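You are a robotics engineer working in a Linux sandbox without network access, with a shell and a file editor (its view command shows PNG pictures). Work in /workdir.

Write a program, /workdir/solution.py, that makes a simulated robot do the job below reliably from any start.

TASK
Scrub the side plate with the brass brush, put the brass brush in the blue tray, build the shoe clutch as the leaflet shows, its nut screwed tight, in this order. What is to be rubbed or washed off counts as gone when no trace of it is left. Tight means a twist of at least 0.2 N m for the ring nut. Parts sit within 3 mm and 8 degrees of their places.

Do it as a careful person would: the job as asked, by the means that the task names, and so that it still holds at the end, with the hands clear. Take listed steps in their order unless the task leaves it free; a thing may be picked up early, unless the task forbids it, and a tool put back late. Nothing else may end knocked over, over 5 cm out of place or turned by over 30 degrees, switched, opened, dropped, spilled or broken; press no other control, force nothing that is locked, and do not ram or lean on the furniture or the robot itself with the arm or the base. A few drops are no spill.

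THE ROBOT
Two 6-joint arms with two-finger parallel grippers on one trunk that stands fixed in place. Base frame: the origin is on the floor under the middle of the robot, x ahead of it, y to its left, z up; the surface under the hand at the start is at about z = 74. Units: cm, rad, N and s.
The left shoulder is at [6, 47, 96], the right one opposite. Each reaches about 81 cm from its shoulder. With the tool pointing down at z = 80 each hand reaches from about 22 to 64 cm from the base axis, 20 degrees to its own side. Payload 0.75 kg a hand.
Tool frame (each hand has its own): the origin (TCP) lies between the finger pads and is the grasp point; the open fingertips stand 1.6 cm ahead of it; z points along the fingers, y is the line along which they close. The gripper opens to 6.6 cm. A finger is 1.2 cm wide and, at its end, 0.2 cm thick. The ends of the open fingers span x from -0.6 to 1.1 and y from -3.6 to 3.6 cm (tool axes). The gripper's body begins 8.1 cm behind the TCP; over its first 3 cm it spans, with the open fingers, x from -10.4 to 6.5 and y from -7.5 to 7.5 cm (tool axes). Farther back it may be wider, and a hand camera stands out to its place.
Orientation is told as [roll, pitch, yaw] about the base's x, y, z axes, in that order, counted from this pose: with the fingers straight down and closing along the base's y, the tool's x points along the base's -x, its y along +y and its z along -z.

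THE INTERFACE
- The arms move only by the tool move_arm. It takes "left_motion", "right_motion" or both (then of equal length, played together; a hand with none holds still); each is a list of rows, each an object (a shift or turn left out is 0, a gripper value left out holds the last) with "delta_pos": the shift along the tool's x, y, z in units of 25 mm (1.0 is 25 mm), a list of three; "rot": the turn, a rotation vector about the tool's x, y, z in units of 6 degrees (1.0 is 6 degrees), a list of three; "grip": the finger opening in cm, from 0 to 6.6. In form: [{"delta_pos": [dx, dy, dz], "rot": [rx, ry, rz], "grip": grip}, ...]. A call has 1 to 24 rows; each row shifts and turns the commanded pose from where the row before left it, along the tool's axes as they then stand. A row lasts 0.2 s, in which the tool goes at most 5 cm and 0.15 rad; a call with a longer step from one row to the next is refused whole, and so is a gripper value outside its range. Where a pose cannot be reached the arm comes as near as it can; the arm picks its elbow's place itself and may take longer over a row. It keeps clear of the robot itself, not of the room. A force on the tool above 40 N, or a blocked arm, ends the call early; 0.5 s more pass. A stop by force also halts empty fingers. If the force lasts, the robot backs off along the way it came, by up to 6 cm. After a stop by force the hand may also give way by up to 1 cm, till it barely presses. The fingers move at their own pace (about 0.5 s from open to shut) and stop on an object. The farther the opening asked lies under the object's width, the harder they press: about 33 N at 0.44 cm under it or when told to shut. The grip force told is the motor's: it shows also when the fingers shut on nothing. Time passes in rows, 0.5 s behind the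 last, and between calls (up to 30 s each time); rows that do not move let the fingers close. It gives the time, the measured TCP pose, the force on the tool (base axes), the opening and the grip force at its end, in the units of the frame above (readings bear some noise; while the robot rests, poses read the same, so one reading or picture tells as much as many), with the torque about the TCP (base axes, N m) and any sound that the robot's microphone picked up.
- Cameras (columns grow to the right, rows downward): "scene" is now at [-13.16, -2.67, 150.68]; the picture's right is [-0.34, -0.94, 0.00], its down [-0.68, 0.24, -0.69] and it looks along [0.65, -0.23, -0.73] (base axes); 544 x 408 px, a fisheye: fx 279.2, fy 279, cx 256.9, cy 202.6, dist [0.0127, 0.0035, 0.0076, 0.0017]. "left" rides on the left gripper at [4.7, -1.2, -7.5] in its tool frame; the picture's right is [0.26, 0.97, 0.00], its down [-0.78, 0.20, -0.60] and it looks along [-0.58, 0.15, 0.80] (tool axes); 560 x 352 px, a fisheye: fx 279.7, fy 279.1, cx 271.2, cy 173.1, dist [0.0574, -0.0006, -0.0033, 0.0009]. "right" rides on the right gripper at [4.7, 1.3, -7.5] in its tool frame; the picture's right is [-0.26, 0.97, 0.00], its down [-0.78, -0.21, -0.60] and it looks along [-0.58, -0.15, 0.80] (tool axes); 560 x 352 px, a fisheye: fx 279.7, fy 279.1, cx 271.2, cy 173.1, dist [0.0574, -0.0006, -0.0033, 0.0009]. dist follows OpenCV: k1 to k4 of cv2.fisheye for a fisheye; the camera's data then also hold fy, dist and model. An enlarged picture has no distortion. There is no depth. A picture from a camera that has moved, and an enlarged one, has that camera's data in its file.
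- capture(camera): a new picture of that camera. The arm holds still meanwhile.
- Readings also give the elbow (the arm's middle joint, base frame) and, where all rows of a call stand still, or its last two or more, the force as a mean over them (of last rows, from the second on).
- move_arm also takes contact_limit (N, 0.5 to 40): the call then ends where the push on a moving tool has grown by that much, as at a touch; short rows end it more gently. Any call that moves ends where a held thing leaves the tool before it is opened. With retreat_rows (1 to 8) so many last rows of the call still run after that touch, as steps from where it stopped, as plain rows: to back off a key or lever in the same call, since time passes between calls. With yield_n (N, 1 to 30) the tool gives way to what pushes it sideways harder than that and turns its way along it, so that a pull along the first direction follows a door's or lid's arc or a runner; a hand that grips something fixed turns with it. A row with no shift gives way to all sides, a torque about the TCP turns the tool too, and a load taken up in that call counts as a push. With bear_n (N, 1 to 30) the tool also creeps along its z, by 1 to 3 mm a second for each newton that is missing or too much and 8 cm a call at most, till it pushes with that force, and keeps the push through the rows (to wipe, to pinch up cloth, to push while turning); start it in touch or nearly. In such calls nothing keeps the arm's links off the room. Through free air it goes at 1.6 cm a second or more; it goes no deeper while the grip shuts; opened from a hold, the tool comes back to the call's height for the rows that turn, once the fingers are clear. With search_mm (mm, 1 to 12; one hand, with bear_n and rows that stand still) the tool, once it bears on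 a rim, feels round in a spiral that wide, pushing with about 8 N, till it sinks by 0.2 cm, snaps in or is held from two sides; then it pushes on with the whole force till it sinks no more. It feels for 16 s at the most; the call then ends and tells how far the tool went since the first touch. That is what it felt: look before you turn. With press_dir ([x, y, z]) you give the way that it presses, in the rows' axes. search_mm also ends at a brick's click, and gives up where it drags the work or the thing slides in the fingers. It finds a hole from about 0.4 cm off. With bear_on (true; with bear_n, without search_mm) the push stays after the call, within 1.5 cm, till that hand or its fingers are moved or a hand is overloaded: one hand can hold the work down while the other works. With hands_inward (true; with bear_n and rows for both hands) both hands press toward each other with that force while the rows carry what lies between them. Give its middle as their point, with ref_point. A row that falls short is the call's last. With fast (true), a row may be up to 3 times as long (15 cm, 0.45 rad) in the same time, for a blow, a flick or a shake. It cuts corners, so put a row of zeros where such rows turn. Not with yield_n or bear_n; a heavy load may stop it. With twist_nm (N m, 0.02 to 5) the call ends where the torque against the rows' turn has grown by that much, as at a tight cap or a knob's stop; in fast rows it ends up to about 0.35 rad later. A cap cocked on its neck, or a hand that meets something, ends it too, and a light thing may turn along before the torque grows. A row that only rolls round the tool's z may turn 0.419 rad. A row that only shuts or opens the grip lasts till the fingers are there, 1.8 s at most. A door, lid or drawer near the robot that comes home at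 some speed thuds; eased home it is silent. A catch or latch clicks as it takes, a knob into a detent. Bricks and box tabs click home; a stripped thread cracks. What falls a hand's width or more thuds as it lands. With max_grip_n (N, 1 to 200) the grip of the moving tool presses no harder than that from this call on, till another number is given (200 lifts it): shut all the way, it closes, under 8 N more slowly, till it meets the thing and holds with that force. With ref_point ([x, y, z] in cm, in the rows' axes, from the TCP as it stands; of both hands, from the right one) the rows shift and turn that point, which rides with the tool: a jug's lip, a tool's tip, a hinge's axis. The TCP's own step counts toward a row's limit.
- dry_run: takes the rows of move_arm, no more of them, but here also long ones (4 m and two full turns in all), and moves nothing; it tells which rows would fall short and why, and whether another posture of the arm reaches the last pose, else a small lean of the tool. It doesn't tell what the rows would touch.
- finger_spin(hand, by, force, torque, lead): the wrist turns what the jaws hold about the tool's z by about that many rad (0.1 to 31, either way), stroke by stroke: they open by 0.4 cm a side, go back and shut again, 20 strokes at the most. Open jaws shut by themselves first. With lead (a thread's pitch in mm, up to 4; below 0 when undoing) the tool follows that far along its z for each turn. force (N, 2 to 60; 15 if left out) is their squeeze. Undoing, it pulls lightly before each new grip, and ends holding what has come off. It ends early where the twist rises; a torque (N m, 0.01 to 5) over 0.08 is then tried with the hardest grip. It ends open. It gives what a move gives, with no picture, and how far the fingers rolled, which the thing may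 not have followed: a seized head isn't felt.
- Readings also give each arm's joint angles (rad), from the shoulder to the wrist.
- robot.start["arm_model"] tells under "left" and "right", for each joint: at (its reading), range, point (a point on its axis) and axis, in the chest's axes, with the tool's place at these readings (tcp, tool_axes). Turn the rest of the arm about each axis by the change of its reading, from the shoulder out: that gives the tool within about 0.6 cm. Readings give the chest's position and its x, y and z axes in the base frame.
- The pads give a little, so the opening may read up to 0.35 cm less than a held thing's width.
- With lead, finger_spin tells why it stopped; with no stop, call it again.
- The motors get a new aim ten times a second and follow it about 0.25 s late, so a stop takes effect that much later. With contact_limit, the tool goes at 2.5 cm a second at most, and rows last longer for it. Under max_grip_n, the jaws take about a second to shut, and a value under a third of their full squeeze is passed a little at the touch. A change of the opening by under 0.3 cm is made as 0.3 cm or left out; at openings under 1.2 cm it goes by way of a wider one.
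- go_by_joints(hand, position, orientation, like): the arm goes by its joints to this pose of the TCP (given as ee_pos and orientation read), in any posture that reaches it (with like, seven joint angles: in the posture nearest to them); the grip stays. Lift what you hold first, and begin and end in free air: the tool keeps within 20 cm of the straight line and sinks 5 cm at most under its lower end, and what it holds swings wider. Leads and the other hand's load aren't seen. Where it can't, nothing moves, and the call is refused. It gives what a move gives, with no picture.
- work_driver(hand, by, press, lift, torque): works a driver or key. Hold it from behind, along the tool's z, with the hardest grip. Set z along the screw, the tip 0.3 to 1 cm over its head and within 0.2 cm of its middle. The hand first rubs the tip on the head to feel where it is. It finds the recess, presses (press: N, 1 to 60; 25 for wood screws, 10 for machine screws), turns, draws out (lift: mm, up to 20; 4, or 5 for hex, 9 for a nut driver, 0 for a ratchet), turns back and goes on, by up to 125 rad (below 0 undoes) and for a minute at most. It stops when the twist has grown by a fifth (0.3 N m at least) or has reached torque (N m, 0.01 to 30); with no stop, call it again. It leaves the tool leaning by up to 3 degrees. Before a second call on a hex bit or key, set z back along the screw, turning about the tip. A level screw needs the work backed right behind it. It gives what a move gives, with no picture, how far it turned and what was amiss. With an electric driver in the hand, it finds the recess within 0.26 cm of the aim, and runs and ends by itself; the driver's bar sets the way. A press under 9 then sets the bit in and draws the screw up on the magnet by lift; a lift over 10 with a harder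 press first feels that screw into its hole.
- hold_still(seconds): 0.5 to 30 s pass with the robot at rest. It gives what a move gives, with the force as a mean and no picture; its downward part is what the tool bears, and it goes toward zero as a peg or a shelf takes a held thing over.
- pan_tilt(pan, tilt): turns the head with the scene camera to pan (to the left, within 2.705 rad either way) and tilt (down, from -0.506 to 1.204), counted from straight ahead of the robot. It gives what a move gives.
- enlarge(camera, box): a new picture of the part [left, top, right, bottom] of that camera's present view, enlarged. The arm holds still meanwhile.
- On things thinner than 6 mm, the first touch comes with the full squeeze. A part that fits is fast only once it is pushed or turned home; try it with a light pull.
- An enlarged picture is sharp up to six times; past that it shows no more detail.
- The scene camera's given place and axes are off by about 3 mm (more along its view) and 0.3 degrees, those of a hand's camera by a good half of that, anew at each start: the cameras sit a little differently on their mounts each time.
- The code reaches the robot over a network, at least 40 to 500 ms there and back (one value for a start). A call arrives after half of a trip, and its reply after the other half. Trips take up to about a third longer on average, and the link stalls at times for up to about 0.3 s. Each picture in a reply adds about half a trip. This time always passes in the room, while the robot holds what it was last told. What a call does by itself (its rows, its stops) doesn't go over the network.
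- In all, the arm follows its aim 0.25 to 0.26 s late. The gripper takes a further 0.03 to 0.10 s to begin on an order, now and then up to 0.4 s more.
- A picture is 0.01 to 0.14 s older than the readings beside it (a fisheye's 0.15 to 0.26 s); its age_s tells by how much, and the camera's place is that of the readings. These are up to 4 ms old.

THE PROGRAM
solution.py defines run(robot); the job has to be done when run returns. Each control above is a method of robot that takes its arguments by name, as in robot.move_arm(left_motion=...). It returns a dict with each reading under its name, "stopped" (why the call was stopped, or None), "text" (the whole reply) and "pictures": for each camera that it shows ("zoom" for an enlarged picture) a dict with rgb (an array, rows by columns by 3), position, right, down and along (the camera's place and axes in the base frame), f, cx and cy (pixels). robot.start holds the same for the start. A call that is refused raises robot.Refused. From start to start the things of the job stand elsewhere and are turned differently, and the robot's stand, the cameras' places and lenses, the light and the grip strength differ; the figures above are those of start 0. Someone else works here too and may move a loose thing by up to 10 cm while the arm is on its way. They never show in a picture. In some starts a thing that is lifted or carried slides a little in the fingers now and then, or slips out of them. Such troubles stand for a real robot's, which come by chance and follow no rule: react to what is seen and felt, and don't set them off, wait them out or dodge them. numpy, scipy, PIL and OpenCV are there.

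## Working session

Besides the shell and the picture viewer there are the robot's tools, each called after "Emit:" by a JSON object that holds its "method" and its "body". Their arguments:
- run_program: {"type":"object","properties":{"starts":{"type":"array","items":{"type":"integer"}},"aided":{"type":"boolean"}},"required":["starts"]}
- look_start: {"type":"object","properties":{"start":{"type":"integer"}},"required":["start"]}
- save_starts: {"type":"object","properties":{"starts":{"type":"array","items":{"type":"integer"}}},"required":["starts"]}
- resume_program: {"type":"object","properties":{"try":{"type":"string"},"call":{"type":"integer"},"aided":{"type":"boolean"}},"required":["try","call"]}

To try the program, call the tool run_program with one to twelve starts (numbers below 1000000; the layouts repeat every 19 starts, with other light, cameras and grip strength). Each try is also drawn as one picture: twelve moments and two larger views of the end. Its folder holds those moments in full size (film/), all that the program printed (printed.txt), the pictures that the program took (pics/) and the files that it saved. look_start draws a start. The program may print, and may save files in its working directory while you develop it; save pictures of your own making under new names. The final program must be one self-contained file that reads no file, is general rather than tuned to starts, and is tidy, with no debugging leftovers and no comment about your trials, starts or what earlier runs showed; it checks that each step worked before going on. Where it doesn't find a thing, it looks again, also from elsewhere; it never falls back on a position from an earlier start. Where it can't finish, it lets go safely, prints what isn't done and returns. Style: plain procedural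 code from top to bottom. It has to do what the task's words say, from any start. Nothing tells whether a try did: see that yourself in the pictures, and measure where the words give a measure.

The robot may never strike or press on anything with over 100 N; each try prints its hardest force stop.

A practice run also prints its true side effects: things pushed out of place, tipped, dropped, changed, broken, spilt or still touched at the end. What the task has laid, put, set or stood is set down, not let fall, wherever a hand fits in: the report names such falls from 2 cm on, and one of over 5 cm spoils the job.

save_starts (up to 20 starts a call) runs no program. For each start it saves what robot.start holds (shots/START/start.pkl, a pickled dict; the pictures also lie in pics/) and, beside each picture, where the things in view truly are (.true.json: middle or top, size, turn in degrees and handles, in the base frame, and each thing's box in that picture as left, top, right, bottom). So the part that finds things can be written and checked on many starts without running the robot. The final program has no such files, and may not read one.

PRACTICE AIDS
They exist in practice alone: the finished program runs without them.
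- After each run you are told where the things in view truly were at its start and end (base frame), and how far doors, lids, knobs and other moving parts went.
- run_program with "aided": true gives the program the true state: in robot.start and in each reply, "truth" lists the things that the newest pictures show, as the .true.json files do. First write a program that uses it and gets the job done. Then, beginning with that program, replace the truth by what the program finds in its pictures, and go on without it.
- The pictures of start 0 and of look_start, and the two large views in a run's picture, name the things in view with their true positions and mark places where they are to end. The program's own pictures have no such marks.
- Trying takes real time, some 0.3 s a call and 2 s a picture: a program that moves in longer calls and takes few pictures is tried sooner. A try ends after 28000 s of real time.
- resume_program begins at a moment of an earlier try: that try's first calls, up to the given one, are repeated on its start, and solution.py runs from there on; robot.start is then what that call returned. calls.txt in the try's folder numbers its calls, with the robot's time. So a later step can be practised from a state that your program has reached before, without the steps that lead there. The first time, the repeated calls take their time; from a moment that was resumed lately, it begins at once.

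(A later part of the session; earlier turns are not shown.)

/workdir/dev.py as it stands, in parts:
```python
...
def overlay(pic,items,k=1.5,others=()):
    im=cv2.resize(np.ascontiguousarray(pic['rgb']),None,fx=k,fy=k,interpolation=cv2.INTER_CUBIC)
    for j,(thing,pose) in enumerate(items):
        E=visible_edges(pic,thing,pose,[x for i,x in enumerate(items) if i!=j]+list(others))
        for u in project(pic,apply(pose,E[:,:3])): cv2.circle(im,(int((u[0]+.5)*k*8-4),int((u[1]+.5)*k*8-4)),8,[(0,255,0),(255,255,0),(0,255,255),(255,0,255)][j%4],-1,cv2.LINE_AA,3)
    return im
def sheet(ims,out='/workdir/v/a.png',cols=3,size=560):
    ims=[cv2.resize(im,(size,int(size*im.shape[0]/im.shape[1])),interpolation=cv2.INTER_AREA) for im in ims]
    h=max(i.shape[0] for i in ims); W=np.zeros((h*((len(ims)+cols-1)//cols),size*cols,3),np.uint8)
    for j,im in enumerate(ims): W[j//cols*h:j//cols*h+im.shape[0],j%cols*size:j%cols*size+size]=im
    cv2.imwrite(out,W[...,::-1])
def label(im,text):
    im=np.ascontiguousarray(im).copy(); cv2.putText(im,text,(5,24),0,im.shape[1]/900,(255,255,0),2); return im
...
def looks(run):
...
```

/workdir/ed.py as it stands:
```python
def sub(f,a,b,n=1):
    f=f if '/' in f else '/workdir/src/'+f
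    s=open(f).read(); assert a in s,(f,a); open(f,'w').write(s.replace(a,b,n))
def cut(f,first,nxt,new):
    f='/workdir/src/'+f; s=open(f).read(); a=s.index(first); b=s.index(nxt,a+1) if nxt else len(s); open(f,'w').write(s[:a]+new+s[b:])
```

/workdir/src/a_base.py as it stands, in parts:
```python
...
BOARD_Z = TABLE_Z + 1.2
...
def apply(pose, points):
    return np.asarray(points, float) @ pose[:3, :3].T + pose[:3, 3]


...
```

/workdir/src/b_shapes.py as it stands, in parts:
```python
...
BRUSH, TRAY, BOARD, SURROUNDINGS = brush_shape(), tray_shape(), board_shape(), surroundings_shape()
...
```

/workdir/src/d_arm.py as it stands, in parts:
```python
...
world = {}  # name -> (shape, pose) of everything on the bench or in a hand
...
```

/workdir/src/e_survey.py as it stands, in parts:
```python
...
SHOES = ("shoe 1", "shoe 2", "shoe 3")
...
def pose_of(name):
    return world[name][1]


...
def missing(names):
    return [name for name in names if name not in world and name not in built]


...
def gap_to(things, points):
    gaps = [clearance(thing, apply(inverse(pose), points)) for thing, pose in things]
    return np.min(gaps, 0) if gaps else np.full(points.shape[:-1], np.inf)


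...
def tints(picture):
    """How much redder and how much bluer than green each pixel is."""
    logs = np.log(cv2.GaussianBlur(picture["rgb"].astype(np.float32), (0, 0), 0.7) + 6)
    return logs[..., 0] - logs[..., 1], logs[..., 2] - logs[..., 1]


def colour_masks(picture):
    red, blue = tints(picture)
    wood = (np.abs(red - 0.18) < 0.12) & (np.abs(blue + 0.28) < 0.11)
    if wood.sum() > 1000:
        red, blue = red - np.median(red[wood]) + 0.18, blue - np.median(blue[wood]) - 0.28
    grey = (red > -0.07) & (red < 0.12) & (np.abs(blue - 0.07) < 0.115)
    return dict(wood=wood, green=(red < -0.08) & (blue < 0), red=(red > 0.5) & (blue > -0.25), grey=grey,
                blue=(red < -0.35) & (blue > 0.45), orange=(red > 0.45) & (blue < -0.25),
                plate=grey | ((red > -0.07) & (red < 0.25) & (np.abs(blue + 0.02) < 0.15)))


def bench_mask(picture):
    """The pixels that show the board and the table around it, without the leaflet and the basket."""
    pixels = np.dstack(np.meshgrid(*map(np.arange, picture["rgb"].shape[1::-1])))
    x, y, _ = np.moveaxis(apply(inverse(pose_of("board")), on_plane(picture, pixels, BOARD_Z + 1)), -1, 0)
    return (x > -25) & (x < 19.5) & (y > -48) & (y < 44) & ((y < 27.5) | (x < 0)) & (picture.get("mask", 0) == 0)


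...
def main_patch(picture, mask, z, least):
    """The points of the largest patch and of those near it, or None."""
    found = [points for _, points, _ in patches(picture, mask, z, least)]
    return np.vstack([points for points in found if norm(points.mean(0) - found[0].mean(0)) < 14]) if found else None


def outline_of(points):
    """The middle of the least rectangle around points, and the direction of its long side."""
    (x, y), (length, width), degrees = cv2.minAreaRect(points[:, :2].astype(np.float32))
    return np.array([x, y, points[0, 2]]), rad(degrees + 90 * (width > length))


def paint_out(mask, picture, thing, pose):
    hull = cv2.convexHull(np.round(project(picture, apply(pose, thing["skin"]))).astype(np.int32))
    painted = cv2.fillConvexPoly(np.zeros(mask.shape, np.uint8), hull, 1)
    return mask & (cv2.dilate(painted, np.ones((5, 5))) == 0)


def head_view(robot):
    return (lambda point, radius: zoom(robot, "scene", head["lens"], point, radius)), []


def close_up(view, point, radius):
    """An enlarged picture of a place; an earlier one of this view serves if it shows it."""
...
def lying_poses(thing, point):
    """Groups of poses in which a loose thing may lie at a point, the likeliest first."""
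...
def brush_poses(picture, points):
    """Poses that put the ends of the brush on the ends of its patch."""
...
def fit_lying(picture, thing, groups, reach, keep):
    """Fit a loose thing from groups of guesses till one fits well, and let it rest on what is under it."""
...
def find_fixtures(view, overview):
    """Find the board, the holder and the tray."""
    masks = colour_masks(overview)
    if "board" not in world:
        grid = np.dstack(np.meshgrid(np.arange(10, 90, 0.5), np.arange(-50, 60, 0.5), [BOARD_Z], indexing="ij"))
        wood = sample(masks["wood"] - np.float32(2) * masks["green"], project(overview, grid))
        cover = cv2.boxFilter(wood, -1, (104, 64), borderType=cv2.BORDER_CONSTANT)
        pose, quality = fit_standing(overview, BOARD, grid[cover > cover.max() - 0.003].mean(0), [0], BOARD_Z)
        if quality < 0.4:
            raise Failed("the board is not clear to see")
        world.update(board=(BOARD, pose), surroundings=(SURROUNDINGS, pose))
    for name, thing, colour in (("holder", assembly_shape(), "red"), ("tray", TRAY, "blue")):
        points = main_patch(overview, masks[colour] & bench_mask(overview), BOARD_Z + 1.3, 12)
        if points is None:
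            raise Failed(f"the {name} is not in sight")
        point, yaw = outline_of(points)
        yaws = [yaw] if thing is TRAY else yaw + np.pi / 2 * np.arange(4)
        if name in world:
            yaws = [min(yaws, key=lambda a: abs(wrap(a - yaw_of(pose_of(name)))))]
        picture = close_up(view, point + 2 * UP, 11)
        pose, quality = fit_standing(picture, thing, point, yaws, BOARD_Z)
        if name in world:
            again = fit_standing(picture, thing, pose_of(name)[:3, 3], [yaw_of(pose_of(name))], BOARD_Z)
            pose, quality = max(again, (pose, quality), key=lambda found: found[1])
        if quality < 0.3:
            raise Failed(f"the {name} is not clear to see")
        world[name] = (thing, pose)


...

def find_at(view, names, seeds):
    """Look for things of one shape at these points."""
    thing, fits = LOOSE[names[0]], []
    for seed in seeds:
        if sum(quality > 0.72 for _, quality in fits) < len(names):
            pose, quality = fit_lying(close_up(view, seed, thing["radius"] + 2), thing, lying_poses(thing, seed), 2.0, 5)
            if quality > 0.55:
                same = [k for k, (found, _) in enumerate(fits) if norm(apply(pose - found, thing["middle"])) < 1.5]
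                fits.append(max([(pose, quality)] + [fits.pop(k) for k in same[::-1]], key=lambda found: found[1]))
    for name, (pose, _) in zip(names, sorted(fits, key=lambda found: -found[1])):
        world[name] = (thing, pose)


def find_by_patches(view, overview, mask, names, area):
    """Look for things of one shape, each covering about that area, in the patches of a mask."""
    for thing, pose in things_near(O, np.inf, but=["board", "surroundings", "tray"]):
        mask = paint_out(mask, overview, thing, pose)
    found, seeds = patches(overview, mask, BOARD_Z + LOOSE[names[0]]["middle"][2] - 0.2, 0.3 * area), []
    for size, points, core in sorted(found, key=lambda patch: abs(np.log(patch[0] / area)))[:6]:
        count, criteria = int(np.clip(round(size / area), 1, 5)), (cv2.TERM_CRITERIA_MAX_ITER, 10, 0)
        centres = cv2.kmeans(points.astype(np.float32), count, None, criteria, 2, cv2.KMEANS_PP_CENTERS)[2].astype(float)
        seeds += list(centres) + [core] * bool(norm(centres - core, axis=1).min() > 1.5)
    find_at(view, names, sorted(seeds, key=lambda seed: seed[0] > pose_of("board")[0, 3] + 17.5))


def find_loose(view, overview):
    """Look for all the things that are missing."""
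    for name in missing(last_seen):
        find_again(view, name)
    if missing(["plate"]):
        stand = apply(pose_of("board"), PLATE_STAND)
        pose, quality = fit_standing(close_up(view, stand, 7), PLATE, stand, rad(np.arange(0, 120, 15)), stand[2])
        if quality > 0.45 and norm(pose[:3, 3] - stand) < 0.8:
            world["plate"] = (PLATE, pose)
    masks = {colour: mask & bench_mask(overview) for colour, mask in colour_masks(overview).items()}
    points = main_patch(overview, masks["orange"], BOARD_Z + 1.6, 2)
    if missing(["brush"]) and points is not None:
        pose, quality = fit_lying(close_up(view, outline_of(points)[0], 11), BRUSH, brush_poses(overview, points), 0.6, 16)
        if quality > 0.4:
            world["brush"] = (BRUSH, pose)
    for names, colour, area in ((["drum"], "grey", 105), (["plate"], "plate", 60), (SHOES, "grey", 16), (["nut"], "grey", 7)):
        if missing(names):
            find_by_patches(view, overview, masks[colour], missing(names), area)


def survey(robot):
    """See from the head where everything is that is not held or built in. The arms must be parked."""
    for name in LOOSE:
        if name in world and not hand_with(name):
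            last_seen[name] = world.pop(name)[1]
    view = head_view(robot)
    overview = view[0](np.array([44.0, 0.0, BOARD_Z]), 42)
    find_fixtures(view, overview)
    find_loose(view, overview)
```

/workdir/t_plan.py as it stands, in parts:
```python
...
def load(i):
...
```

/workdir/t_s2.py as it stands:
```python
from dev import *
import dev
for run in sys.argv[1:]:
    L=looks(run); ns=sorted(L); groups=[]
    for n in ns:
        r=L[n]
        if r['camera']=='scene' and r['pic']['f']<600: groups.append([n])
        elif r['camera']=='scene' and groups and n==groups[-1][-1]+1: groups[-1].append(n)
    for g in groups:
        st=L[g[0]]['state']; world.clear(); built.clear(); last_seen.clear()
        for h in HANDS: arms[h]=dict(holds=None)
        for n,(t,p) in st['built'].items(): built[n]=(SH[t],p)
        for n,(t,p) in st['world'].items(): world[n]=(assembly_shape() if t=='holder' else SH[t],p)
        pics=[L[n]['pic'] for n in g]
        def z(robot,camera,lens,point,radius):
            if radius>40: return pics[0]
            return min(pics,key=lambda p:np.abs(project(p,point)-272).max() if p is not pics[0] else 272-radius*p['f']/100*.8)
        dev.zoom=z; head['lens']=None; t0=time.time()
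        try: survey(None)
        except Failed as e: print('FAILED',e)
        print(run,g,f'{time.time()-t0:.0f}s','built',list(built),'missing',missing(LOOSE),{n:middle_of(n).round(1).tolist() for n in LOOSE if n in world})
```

```bash
cd /workdir && grep truth runs/009_start8/log.txt | cut -c1-400; cat runs/009_start8/printed.txt | tail -30 | cut -c1-600; ls runs/009_start8; python3 -c "
import json
T=json.load(open('shots/8/pics/000_scene.true.json'))
print(T.keys())
for t in T['things']: print(t)
" | cut -c1-400
```

```text
[238 256] truth [('clutch drum', [53.3, 3.0, 81.0], 12.0, 0), ('ring nut', [39.6, 24.9, 75.8], -92.0, 0)]
[265 290] truth [('clutch drum', [53.3, 3.0, 81.0], 12.0, 0), ('ring nut', [53.3, 3.0, 85.0], 167.0, 0), ('drive plate ', [53.3, 3.0, 80.1], -90.0, 0)]
[556 829] truth [('clutch drum', [53.3, 3.1, 81.0], 10.0, 0), ('ring nut', [53.3, 3.1, 84.0], 150.0, 0)]
calls.txt
film
film.png
log.txt
looks.pkl
pics
printed.txt
solution.py
dict_keys(['time_s', 'things'])
{'name': 'brass brush', 'centre': [34.7, -4.3, 76.1], 'size': [17.0, 1.6, 3.2], 'yaw': 45.0, 'tilt': 14, 'foot_top_z': [73.0, 79.2], 'box': [198, 235, 246, 265]}
{'name': 'side plate', 'centre': [38.0, 17.6, 76.7], 'size': [9.6, 9.5, 0.2], 'yaw': -90.0, 'tilt': 0, 'foot_top_z': [76.6, 76.8], 'box': [138, 242, 168, 270]}
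{'name': 'tin', 'top': [53.1, 25.2, 75.6], 'size': [6.2, 19.9], 'yaw': -90.0}
{'name': 'clutch shoe', 'centre': [47.6, -10.5, 75.9], 'size': [4.9, 6.1, 1.5], 'yaw': -38.0, 'tilt': 0, 'foot_top_z': [75.2, 76.7], 'box': [222, 210, 243, 222]}
{'name': 'clutch shoe', 'centre': [42.1, -18.2, 75.9], 'size': [4.9, 6.1, 1.5], 'yaw': -38.0, 'tilt': 0, 'foot_top_z': [75.2, 76.7], 'box': [247, 218, 270, 229]}
{'name': 'clutch shoe', 'centre': [33.0, -18.8, 75.9], 'size': [4.9, 6.1, 1.5], 'yaw': 175.0, 'tilt': 0, 'foot_top_z': [75.2, 76.7], 'box': [259, 237, 276, 253]}
{'name': 'clutch drum', 'centre': [56.5, -22.2, 77.6], 'size': [10.8, 10.8, 4.8], 'yaw': 0.0, 'tilt': 0, 'foot_top_z': [75.2, 80.0], 'box': [243, 179, 273, 204]}
{'name': 'ring nut', 'centre': [39.6, 24.9, 75.8], 'size': [2.8, 2.8, 1.2], 'yaw': -92.0, 'tilt': 0, 'foot_top_z': [75.2, 76.4], 'box': [128, 252, 138, 261]}
{'name': 'shoe clutch board', 'centre': [47.8, 3.0, 75.4], 'size': [52.0, 32.0, 2.8], 'yaw': -90.0, 'tilt': 0, 'foot_top_z': [74.0, 76.8], 'box': [119, 186, 282, 288]}
{'name': 'drive plate on its holder', 'centre': [53.3, 3.0, 80.1], 'size': [14.0, 14.0, 9.8], 'yaw': -90.0, 'tilt': 0, 'foot_top_z': [75.2, 85.0], 'box': [171, 193, 214, 233]}
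{'name': 'blue tray', 'centre': [53.1, 25.2, 76.1], 'size': [6.8, 20.5, 1.8], 'yaw': -90.0, 'tilt': 0, 'foot_top_z': [75.2, 77.0], 'box': [121, 201, 143, 251]}
```

```bash
cd /workdir && cat > t.py <<'E'
from dev import *
ims=[]
for run,n in (('009_start6',42),('009_start8',38),('009_start0',6),('009_start3',5),('009_start10',5),('009_start5',None),('009_start7',None)):
    L=looks(run); n=n or min(L); p=L[n]['pic']; red,blue=tints(p); wood=(np.abs(red-0.18)<0.12)&(np.abs(blue+0.28)<0.11)
    red,blue=red-np.median(red[wood])+.18,blue-np.median(blue[wood])-.28
    im=p['rgb'].copy(); m=(red>.45)&(blue<-.25); im[m]=(0,0,255); im[m&(blue<-.35)]=(0,255,255); im[m&(blue<-.45)]=(0,255,0)
    ims.append(cv2.resize(im[170:400,60:460],None,fx=2,fy=2,interpolation=cv2.INTER_NEAREST))
sheet(ims[:6],cols=2,size=800)
E
python3 t.py
```

```text
(no output)
```

View /workdir/v/a.png

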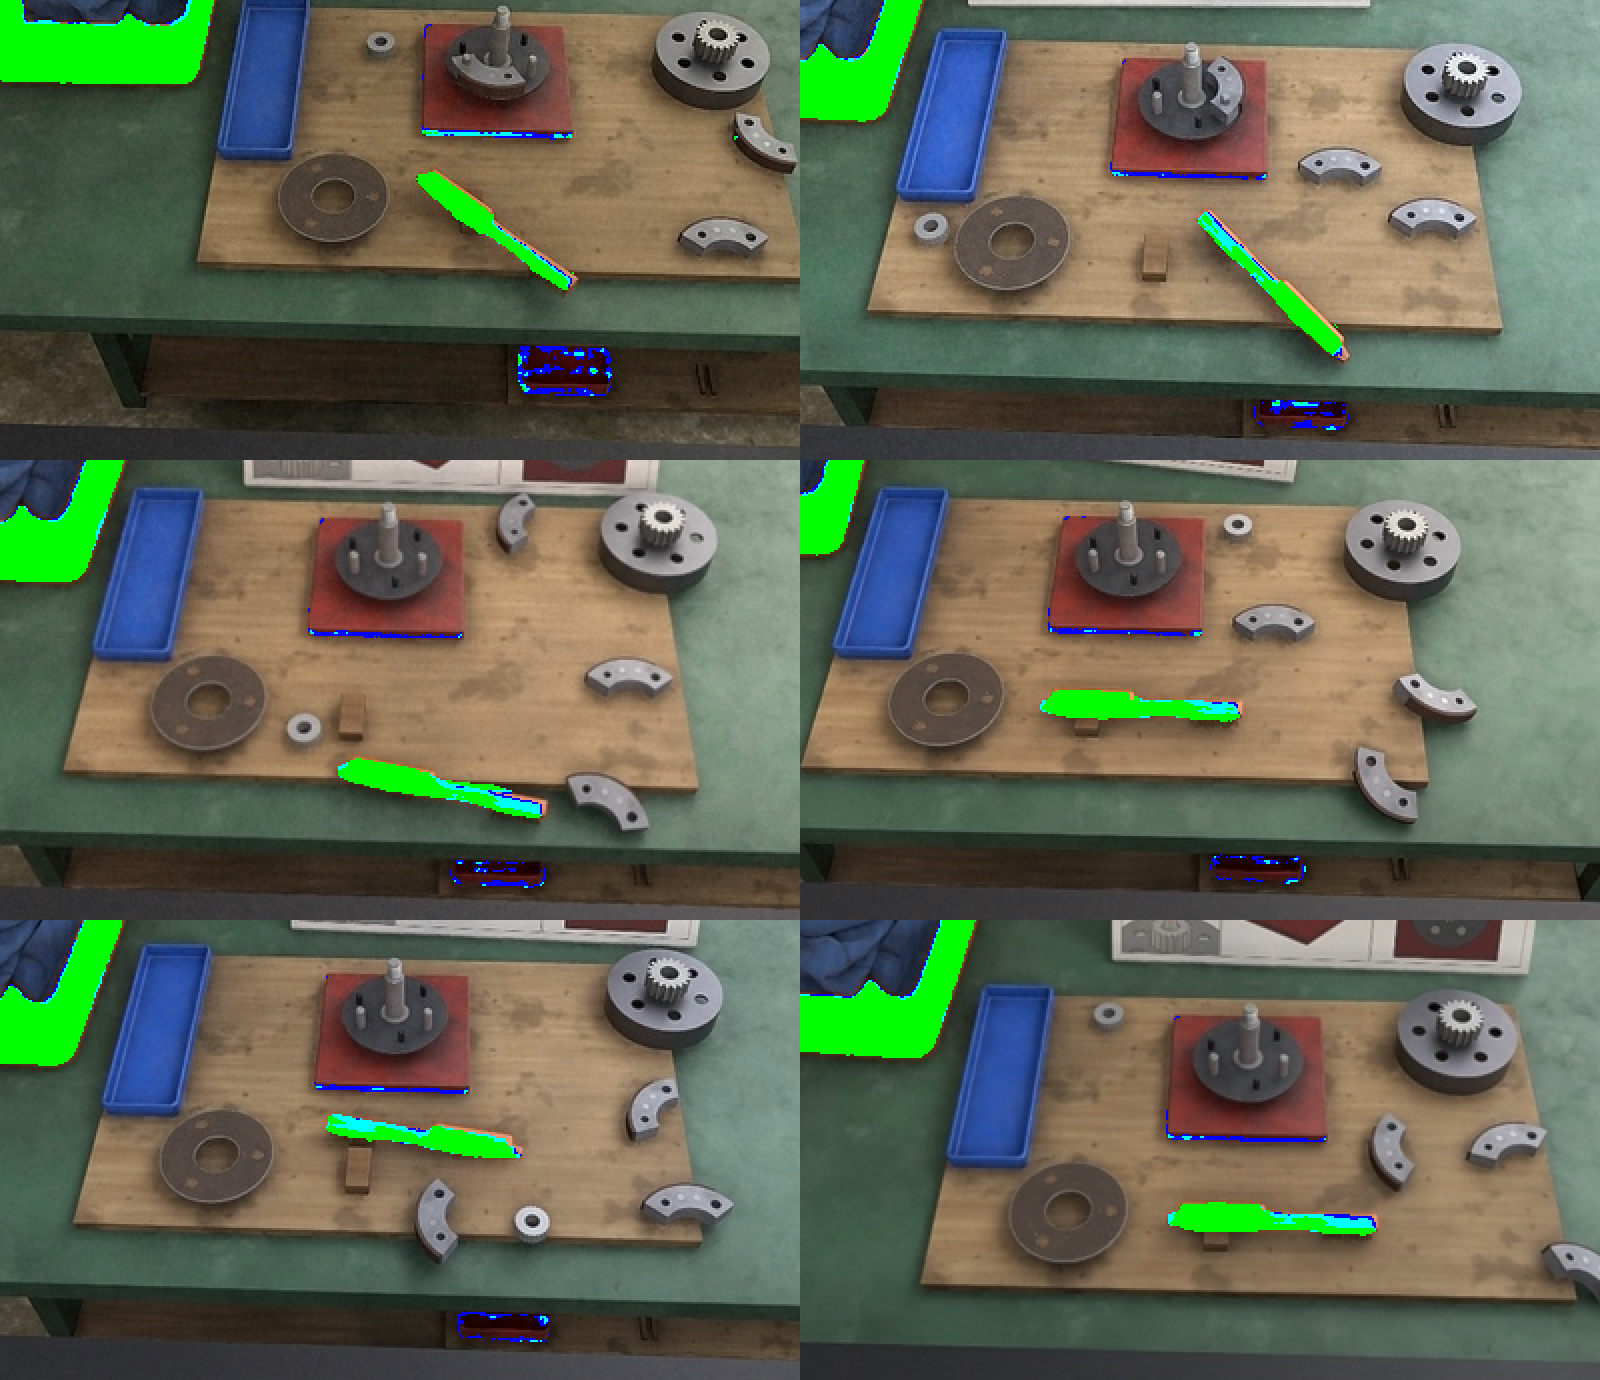

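```bash
cd /workdir && cat > t.py <<'E'
from ed import *
sub('e_survey.py','''    if wood.sum() > 1000:
        red, blue = red - np.median(red[wood]) + 0.18, blue - np.median(blue[wood]) - 0.28
''','''    bright = picture["rgb"][..., 0] > 100
    if wood.sum() > 1000:
        red, blue = red - np.median(red[wood]) + 0.18, blue - np.median(blue[wood]) - 0.28
        bright = picture["rgb"][..., 0] > 0.8 * np.median(picture["rgb"][wood, 0])
''')
sub('e_survey.py','orange=(red > 0.45) & (blue < -0.25),','orange=(red > 0.45) & (blue < -0.25) & bright,')
sub('e_survey.py','''def head_view(robot):''','''def is_plausible(picture, thing, pose):
    """Whether a fit lies on the bench, and holds more in its outline than bare board and table."""
    masks = colour_masks(picture)
    bare, outline = masks["wood"] | masks["green"], ~paint_out(np.ones_like(masks["wood"]), picture, thing, pose)
    return bare[outline].mean() < 0.7 and gap_to([world["surroundings"]], apply(pose, thing["middle"])) > 0.5


def head_view(robot):''')
sub('e_survey.py','''            pose, quality = fit_lying(close_up(view, seed, thing["radius"] + 2), thing, lying_poses(thing, seed), 2.0, 5)
            if quality > 0.55:''','''            picture = close_up(view, seed, thing["radius"] + 2)
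            pose, quality = fit_lying(picture, thing, lying_poses(thing, seed), 2.0, 5)
            if quality > 0.55 and is_plausible(picture, thing, pose):''')
E
python3 t.py; python3 t_s2.py 009_start8 009_start6 009_start0 | cut -c1-330; python3 t_survey.py 0 1 2 3 4 5 6 7 8 11 12 14 18
```

```text
009_start8 [5, 6, 7, 8, 9, 10, 11, 12] 2s built [] missing [] {'brush': [34.7, -4.7, 76.3], 'shoe 1': [32.7, -19.5, 76.0], 'shoe 2': [47.8, -11.0, 76.0], 'shoe 3': [42.3, -18.8, 76.0], 'plate': [38.1, 17.4, 76.7], 'drum': [56.6, -22.8, 78.1], 'nut': [39.7, 24.7, 75.8]}
009_start8 [38, 39, 40, 41, 42, 43, 44] 2s built ['shoe 1'] missing [] {'brush': [34.4, -4.7, 76.7], 'shoe 2': [42.3, -18.7, 76.0], 'shoe 3': [47.9, -11.0, 76.0], 'plate': [38.1, 17.4, 76.7], 'drum': [56.6, -22.8, 78.1], 'nut': [39.7, 24.7, 75.8]}
009_start8 [95, 96, 97, 98, 99, 100, 101] 2s built ['shoe 1', 'shoe 2'] missing [] {'brush': [34.4, -4.7, 76.6], 'shoe 3': [47.8, -11.0, 76.0], 'plate': [38.1, 17.4, 76.7], 'drum': [56.6, -22.8, 78.1], 'nut': [39.7, 24.7, 75.8]}
009_start8 [143, 144, 145, 146, 147, 148] 2s built ['shoe 1', 'shoe 2', 'shoe 3'] missing [] {'brush': [34.4, -4.7, 76.7], 'plate': [38.1, 17.4, 76.7], 'drum': [56.6, -22.8, 78.1], 'nut': [39.7, 24.7, 75.8]}
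009_start8 [186, 187, 188, 189, 190] 1s built ['shoe 1', 'shoe 2', 'shoe 3', 'plate'] missing [] {'brush': [34.6, -4.7, 76.4], 'drum': [56.6, -22.8, 78.1], 'nut': [39.7, 24.7, 75.8]}
009_start8 [234, 235, 236, 237] 1s built ['shoe 1', 'shoe 2', 'shoe 3', 'plate', 'drum'] missing [] {'brush': [34.4, -4.7, 76.5], 'nut': [39.7, 24.7, 75.8]}
009_start8 [552, 553, 554, 555] 1s built ['shoe 1', 'shoe 2', 'shoe 3', 'plate', 'drum'] missing ['nut'] {'brush': [34.4, -4.6, 76.3]}
009_start6 [6, 7, 8, 9, 10, 11, 12] 3s built [] missing [] {'brush': [39.8, -6.1, 77.1], 'shoe 1': [50.7, -31.1, 76.0], 'shoe 2': [49.1, -19.2, 76.0], 'shoe 3': [40.2, -25.9, 76.0], 'plate': [43.0, 7.7, 76.7], 'drum': [60.9, -27.9, 78.0], 'nut': [62.8, 4.4, 75.8]}
009_start6 [42, 43, 44, 45, 46, 47, 48] 2s built ['shoe 1'] missing [] {'brush': [39.8, -6.1, 77.1], 'shoe 2': [50.7, -31.1, 76.0], 'shoe 3': [40.2, -25.9, 76.0], 'plate': [43.0, 7.7, 76.7], 'drum': [60.9, -27.9, 78.0], 'nut': [62.8, 4.4, 75.8]}
009_start6 [92, 93, 94, 95, 96, 97, 98] 2s built ['shoe 1', 'shoe 2'] missing [] {'brush': [39.8, -6.1, 77.1], 'shoe 3': [40.2, -25.9, 76.0], 'plate': [42.9, 7.7, 76.7], 'drum': [60.9, -27.9, 78.0], 'nut': [62.8, 4.4, 75.8]}
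009_start0 [6, 7, 8, 9, 10, 11, 12, 13] 10s built [] missing ['shoe 3'] {'brush': [30.3, -2.0, 76.1], 'shoe 1': [42.0, -18.3, 76.0], 'shoe 2': [30.0, -15.6, 75.5], 'plate': [37.7, 17.8, 76.7], 'drum': [57.7, -22.5, 78.0], 'nut': [35.6, 9.5, 75.8]}
009_start0 [42, 43, 44, 45, 46, 47, 48, 49] 3s built ['shoe 1'] missing [] {'brush': [30.2, -2.0, 76.1], 'shoe 2': [60.5, -8.9, 76.0], 'shoe 3': [30.0, -15.6, 75.5], 'plate': [37.7, 17.7, 76.7], 'drum': [57.7, -22.5, 78.1], 'nut': [35.6, 9.5, 75.8]}
0 2s+1s 8 8 missing [] ['brush d0.5 y1 t3']
1 2s+1s 9 9 missing [] ['brush d1.1 y-5 t4']
2 2s+1s 7 8 missing [] ['tray d0.7 y-0 t0', 'brush d1.2 y-0 t-1']
3 2s+1s 7 7 missing [] ['tray d0.7 y0 t0', 'brush d0.4 y1 t4']
4 3s+1s 6 6 missing [] []
5 2s+1s 7 8 missing [] []
6 2s+1s 7 7 missing [] ['brush d0.1 y0 t5']
7 2s+1s 7 7 missing [] ['brush d0.4 y-1 t4']
8 2s+1s 7 7 missing [] []
11 2s+1s 8 8 missing [] ['shoe 3 d0.2 y0 t6']
12 2s+0s 5 5 missing [] []
14 2s+0s 6 6 missing [] []
18 2s+0s 4 4 missing [] []
```

```bash
cd /workdir && cat > t.py <<'E'
from ed import *
sub('e_survey.py','''def bench_mask(picture):
    """The pixels that show the board and the table around it, without the leaflet and the basket."""''','''def bench_mask(picture, back=19.5):
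    """The pixels that show the board and the table around it, so far back, without the basket."""''')
sub('e_survey.py','(x < 19.5) &','(x < back) &')
sub('e_survey.py','''    find_at(view, names, sorted(seeds, key=lambda seed: seed[0] > pose_of("board")[0, 3] + 17.5))''','''    find_at(view, names, seeds)''')
cut('e_survey.py','''    masks = {colour: mask & bench_mask(overview)''','def survey(robot):','''    masks = colour_masks(overview)
    points = main_patch(overview, masks["orange"] & bench_mask(overview), BOARD_Z + 1.6, 2)
    if missing(["brush"]) and points is not None:
        pose, quality = fit_lying(close_up(view, outline_of(points)[0], 11), BRUSH, brush_poses(overview, points), 0.6, 16)
        if quality > 0.4:
            world["brush"] = (BRUSH, pose)
    kinds = ((["drum"], "grey", 105), (["plate"], "plate", 60), (SHOES, "grey", 16), (["nut"], "grey", 7))
    for back, (names, colour, area) in itertools.product((16, 20), kinds):
        if missing(names):
            find_by_patches(view, overview, masks[colour] & bench_mask(overview, back), missing(names), area)


''')
E
python3 t.py; python3 t_s2.py 009_start18 009_start0 | cut -c1-330; python3 t_survey.py 0 1 2 3 4 5 6 7 8 9 10 11 12 14 15 18 | cut -c1-150
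```

```text
009_start18 [5, 6, 7, 8, 9, 10, 11] 2s built [] missing [] {'brush': [37.7, -3.7, 76.4], 'shoe 1': [52.0, -9.2, 76.0], 'shoe 2': [41.7, -24.1, 75.5], 'shoe 3': [50.2, -24.7, 75.4], 'plate': [43.1, 17.8, 76.7], 'drum': [62.8, -16.3, 78.1], 'nut': [51.9, 16.2, 75.8]}
009_start18 [43, 44, 45, 46, 47, 48, 49] 2s built ['shoe 1'] missing [] {'brush': [37.7, -3.7, 76.4], 'shoe 2': [41.7, -24.1, 75.5], 'shoe 3': [50.2, -24.7, 75.5], 'plate': [43.2, 17.8, 76.7], 'drum': [62.7, -16.3, 78.1], 'nut': [51.9, 16.2, 75.8]}
009_start18 [96, 97, 98, 99, 100, 101, 102] 2s built ['shoe 1', 'shoe 2'] missing [] {'brush': [37.7, -3.7, 76.4], 'shoe 3': [50.2, -24.7, 75.4], 'plate': [43.2, 17.9, 76.7], 'drum': [62.8, -16.3, 78.1], 'nut': [51.9, 16.2, 75.8]}
009_start18 [135, 136, 137, 138, 139, 140] 1s built ['shoe 1', 'shoe 2', 'shoe 3'] missing [] {'brush': [37.7, -3.7, 76.4], 'plate': [43.2, 17.8, 76.7], 'drum': [62.8, -16.3, 78.1], 'nut': [51.9, 16.2, 75.8]}
009_start18 [166, 167, 168, 169, 170] 1s built ['shoe 1', 'shoe 2', 'shoe 3', 'plate'] missing [] {'brush': [37.7, -3.7, 76.4], 'drum': [62.7, -16.3, 78.1], 'nut': [51.9, 16.2, 75.8]}
009_start0 [6, 7, 8, 9, 10, 11, 12, 13] 2s built [] missing [] {'brush': [30.3, -2.0, 76.1], 'shoe 1': [42.0, -18.3, 76.0], 'shoe 2': [60.5, -9.0, 76.0], 'shoe 3': [30.1, -15.6, 75.5], 'plate': [37.7, 17.8, 76.7], 'drum': [57.7, -22.5, 78.0], 'nut': [35.6, 9.5, 75.8]}
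009_start0 [42, 43, 44, 45, 46, 47, 48, 49] 2s built ['shoe 1'] missing [] {'brush': [30.2, -2.0, 76.1], 'shoe 2': [60.5, -9.0, 76.0], 'shoe 3': [30.0, -15.6, 75.5], 'plate': [37.7, 17.7, 76.7], 'drum': [57.7, -22.5, 78.1], 'nut': [35.6, 9.5, 75.8]}
0 2s+0s 8 8 missing [] ['brush d0.5 y1 t3']
1 3s+1s 9 9 missing [] ['brush d1.1 y-5 t4']
2 2s+1s 7 8 missing [] ['tray d0.7 y-0 t0', 'brush d1.2 y-0 t-1']
3 2s+1s 7 7 missing [] ['tray d0.7 y0 t0', 'brush d0.4 y1 t4']
4 3s+1s 6 6 missing [] []
5 2s+1s 7 8 missing [] []
6 2s+1s 7 7 missing [] ['brush d0.1 y0 t5']
7 2s+1s 7 7 missing [] ['brush d0.4 y-1 t4']
8 2s+1s 7 7 missing [] []
9 2s+1s 7 7 missing [] ['holder d1.2 y-0 t0', 'tray d1.1 y0 t0', 'shoe 1 d1.2 y0 t2', 'shoe 2 d1.3 y1 t2', 'shoe 3 d1.1 y-1 t1', 'plate d0.9 y2 t1', '
10 2s+1s 6 6 missing [] ['holder d0.8 y-0 t0', 'tray d0.9 y-0 t0', 'shoe 3 d0.8 y-0 t1', 'drum d0.9 y0 t1', 'plate d0.7 y2 t0']
11 2s+1s 8 8 missing [] ['shoe 3 d0.2 y0 t6']
12 2s+0s 5 5 missing [] []
14 2s+0s 6 6 missing [] []
15 2s+0s 4 4 missing [] ['holder d1.2 y0 t0', 'tray d1.5 y-0 t0', 'brush d1.1 y1 t5', 'shoe 1 d1.3 y1 t1', 'shoe 2 d1.0 y1 t1', 'shoe 3 d1.0 y-1 t2', 
18 2s+0s 4 4 missing [] []
```

```bash
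cd /workdir && cat > t.py <<'E'
from dev import *
ims=[]
for run in ('009_start7','009_start3','009_start10','009_start5'):
    L=looks(run)
    ns=[n for n,r in L.items() if r['camera']!='scene' and any(f[0]=='brush' for f in r['fits'])]
    print(run,[(n,round(max(f[2] for f in L[n]['fits'] if f[0]=='brush'),2)) for n in ns])
    for n in ns[:3]:
        r=L[n]; nm,p,q=max((f for f in r['fits'] if f[0]=='brush'),key=lambda f:f[2])
        ims.append(label(overlay(r['pic'],[(BRUSH,p)],1),f'{run} {n} {q:.2f}'))
sheet(ims[:12],cols=4,size=500)
E
python3 t.py
```

```text
009_start7 [(13, 0.28)]
009_start3 [(14, 0.58), (16, 0.7), (18, 0.81), (20, 0.57), (23, 0.69)]
009_start10 [(13, 0.82), (15, 0.74), (17, 0.67), (19, 0.75), (21, 0.75), (24, 0.75), (27, 0.79), (29, 0.78), (33, 0.71), (36, 0.7), (39, 0.7), (42, 0.62), (46, 0.7), (49, 0.64), (53, 0.67), (56, 0.73), (60, 0.74), (63, 0.7), (67, 0.72), (72, 0.68), (74, 0.7), (78, 0.69), (81, 0.71), (85, 0.73), (88, 0.68), (92, 0.59), (95, 0.7)]
009_start5 [(15, 0.67), (17, 0.64), (19, 0.58), (22, 0.62), (24, 0.61), (30, 0.84), (32, 0.73), (34, 0.73), (36, 0.69), (38, 0.73), (41, 0.7), (43, 0.71), (45, 0.72), (49, 0.73), (52, 0.69), (55, 0.63), (58, 0.67), (62, 0.65), (65, 0.58), (69, 0.6), (72, 0.7), (76, 0.72), (79, 0.71), (83, 0.69), (88, 0.71), (90, 0.72), (94, 0.73), (97, 0.74), (101, 0.69), (104, 0.71), (108, 0.6), (111, 0.73), (114, 0.83), (117, 0.75), (120, 0.77), (123, 0.75), (127, 0.76), (132, 0.74), (134, 0.71), (138, 0.79), (141, 0.72), (145, 0.64)]
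```

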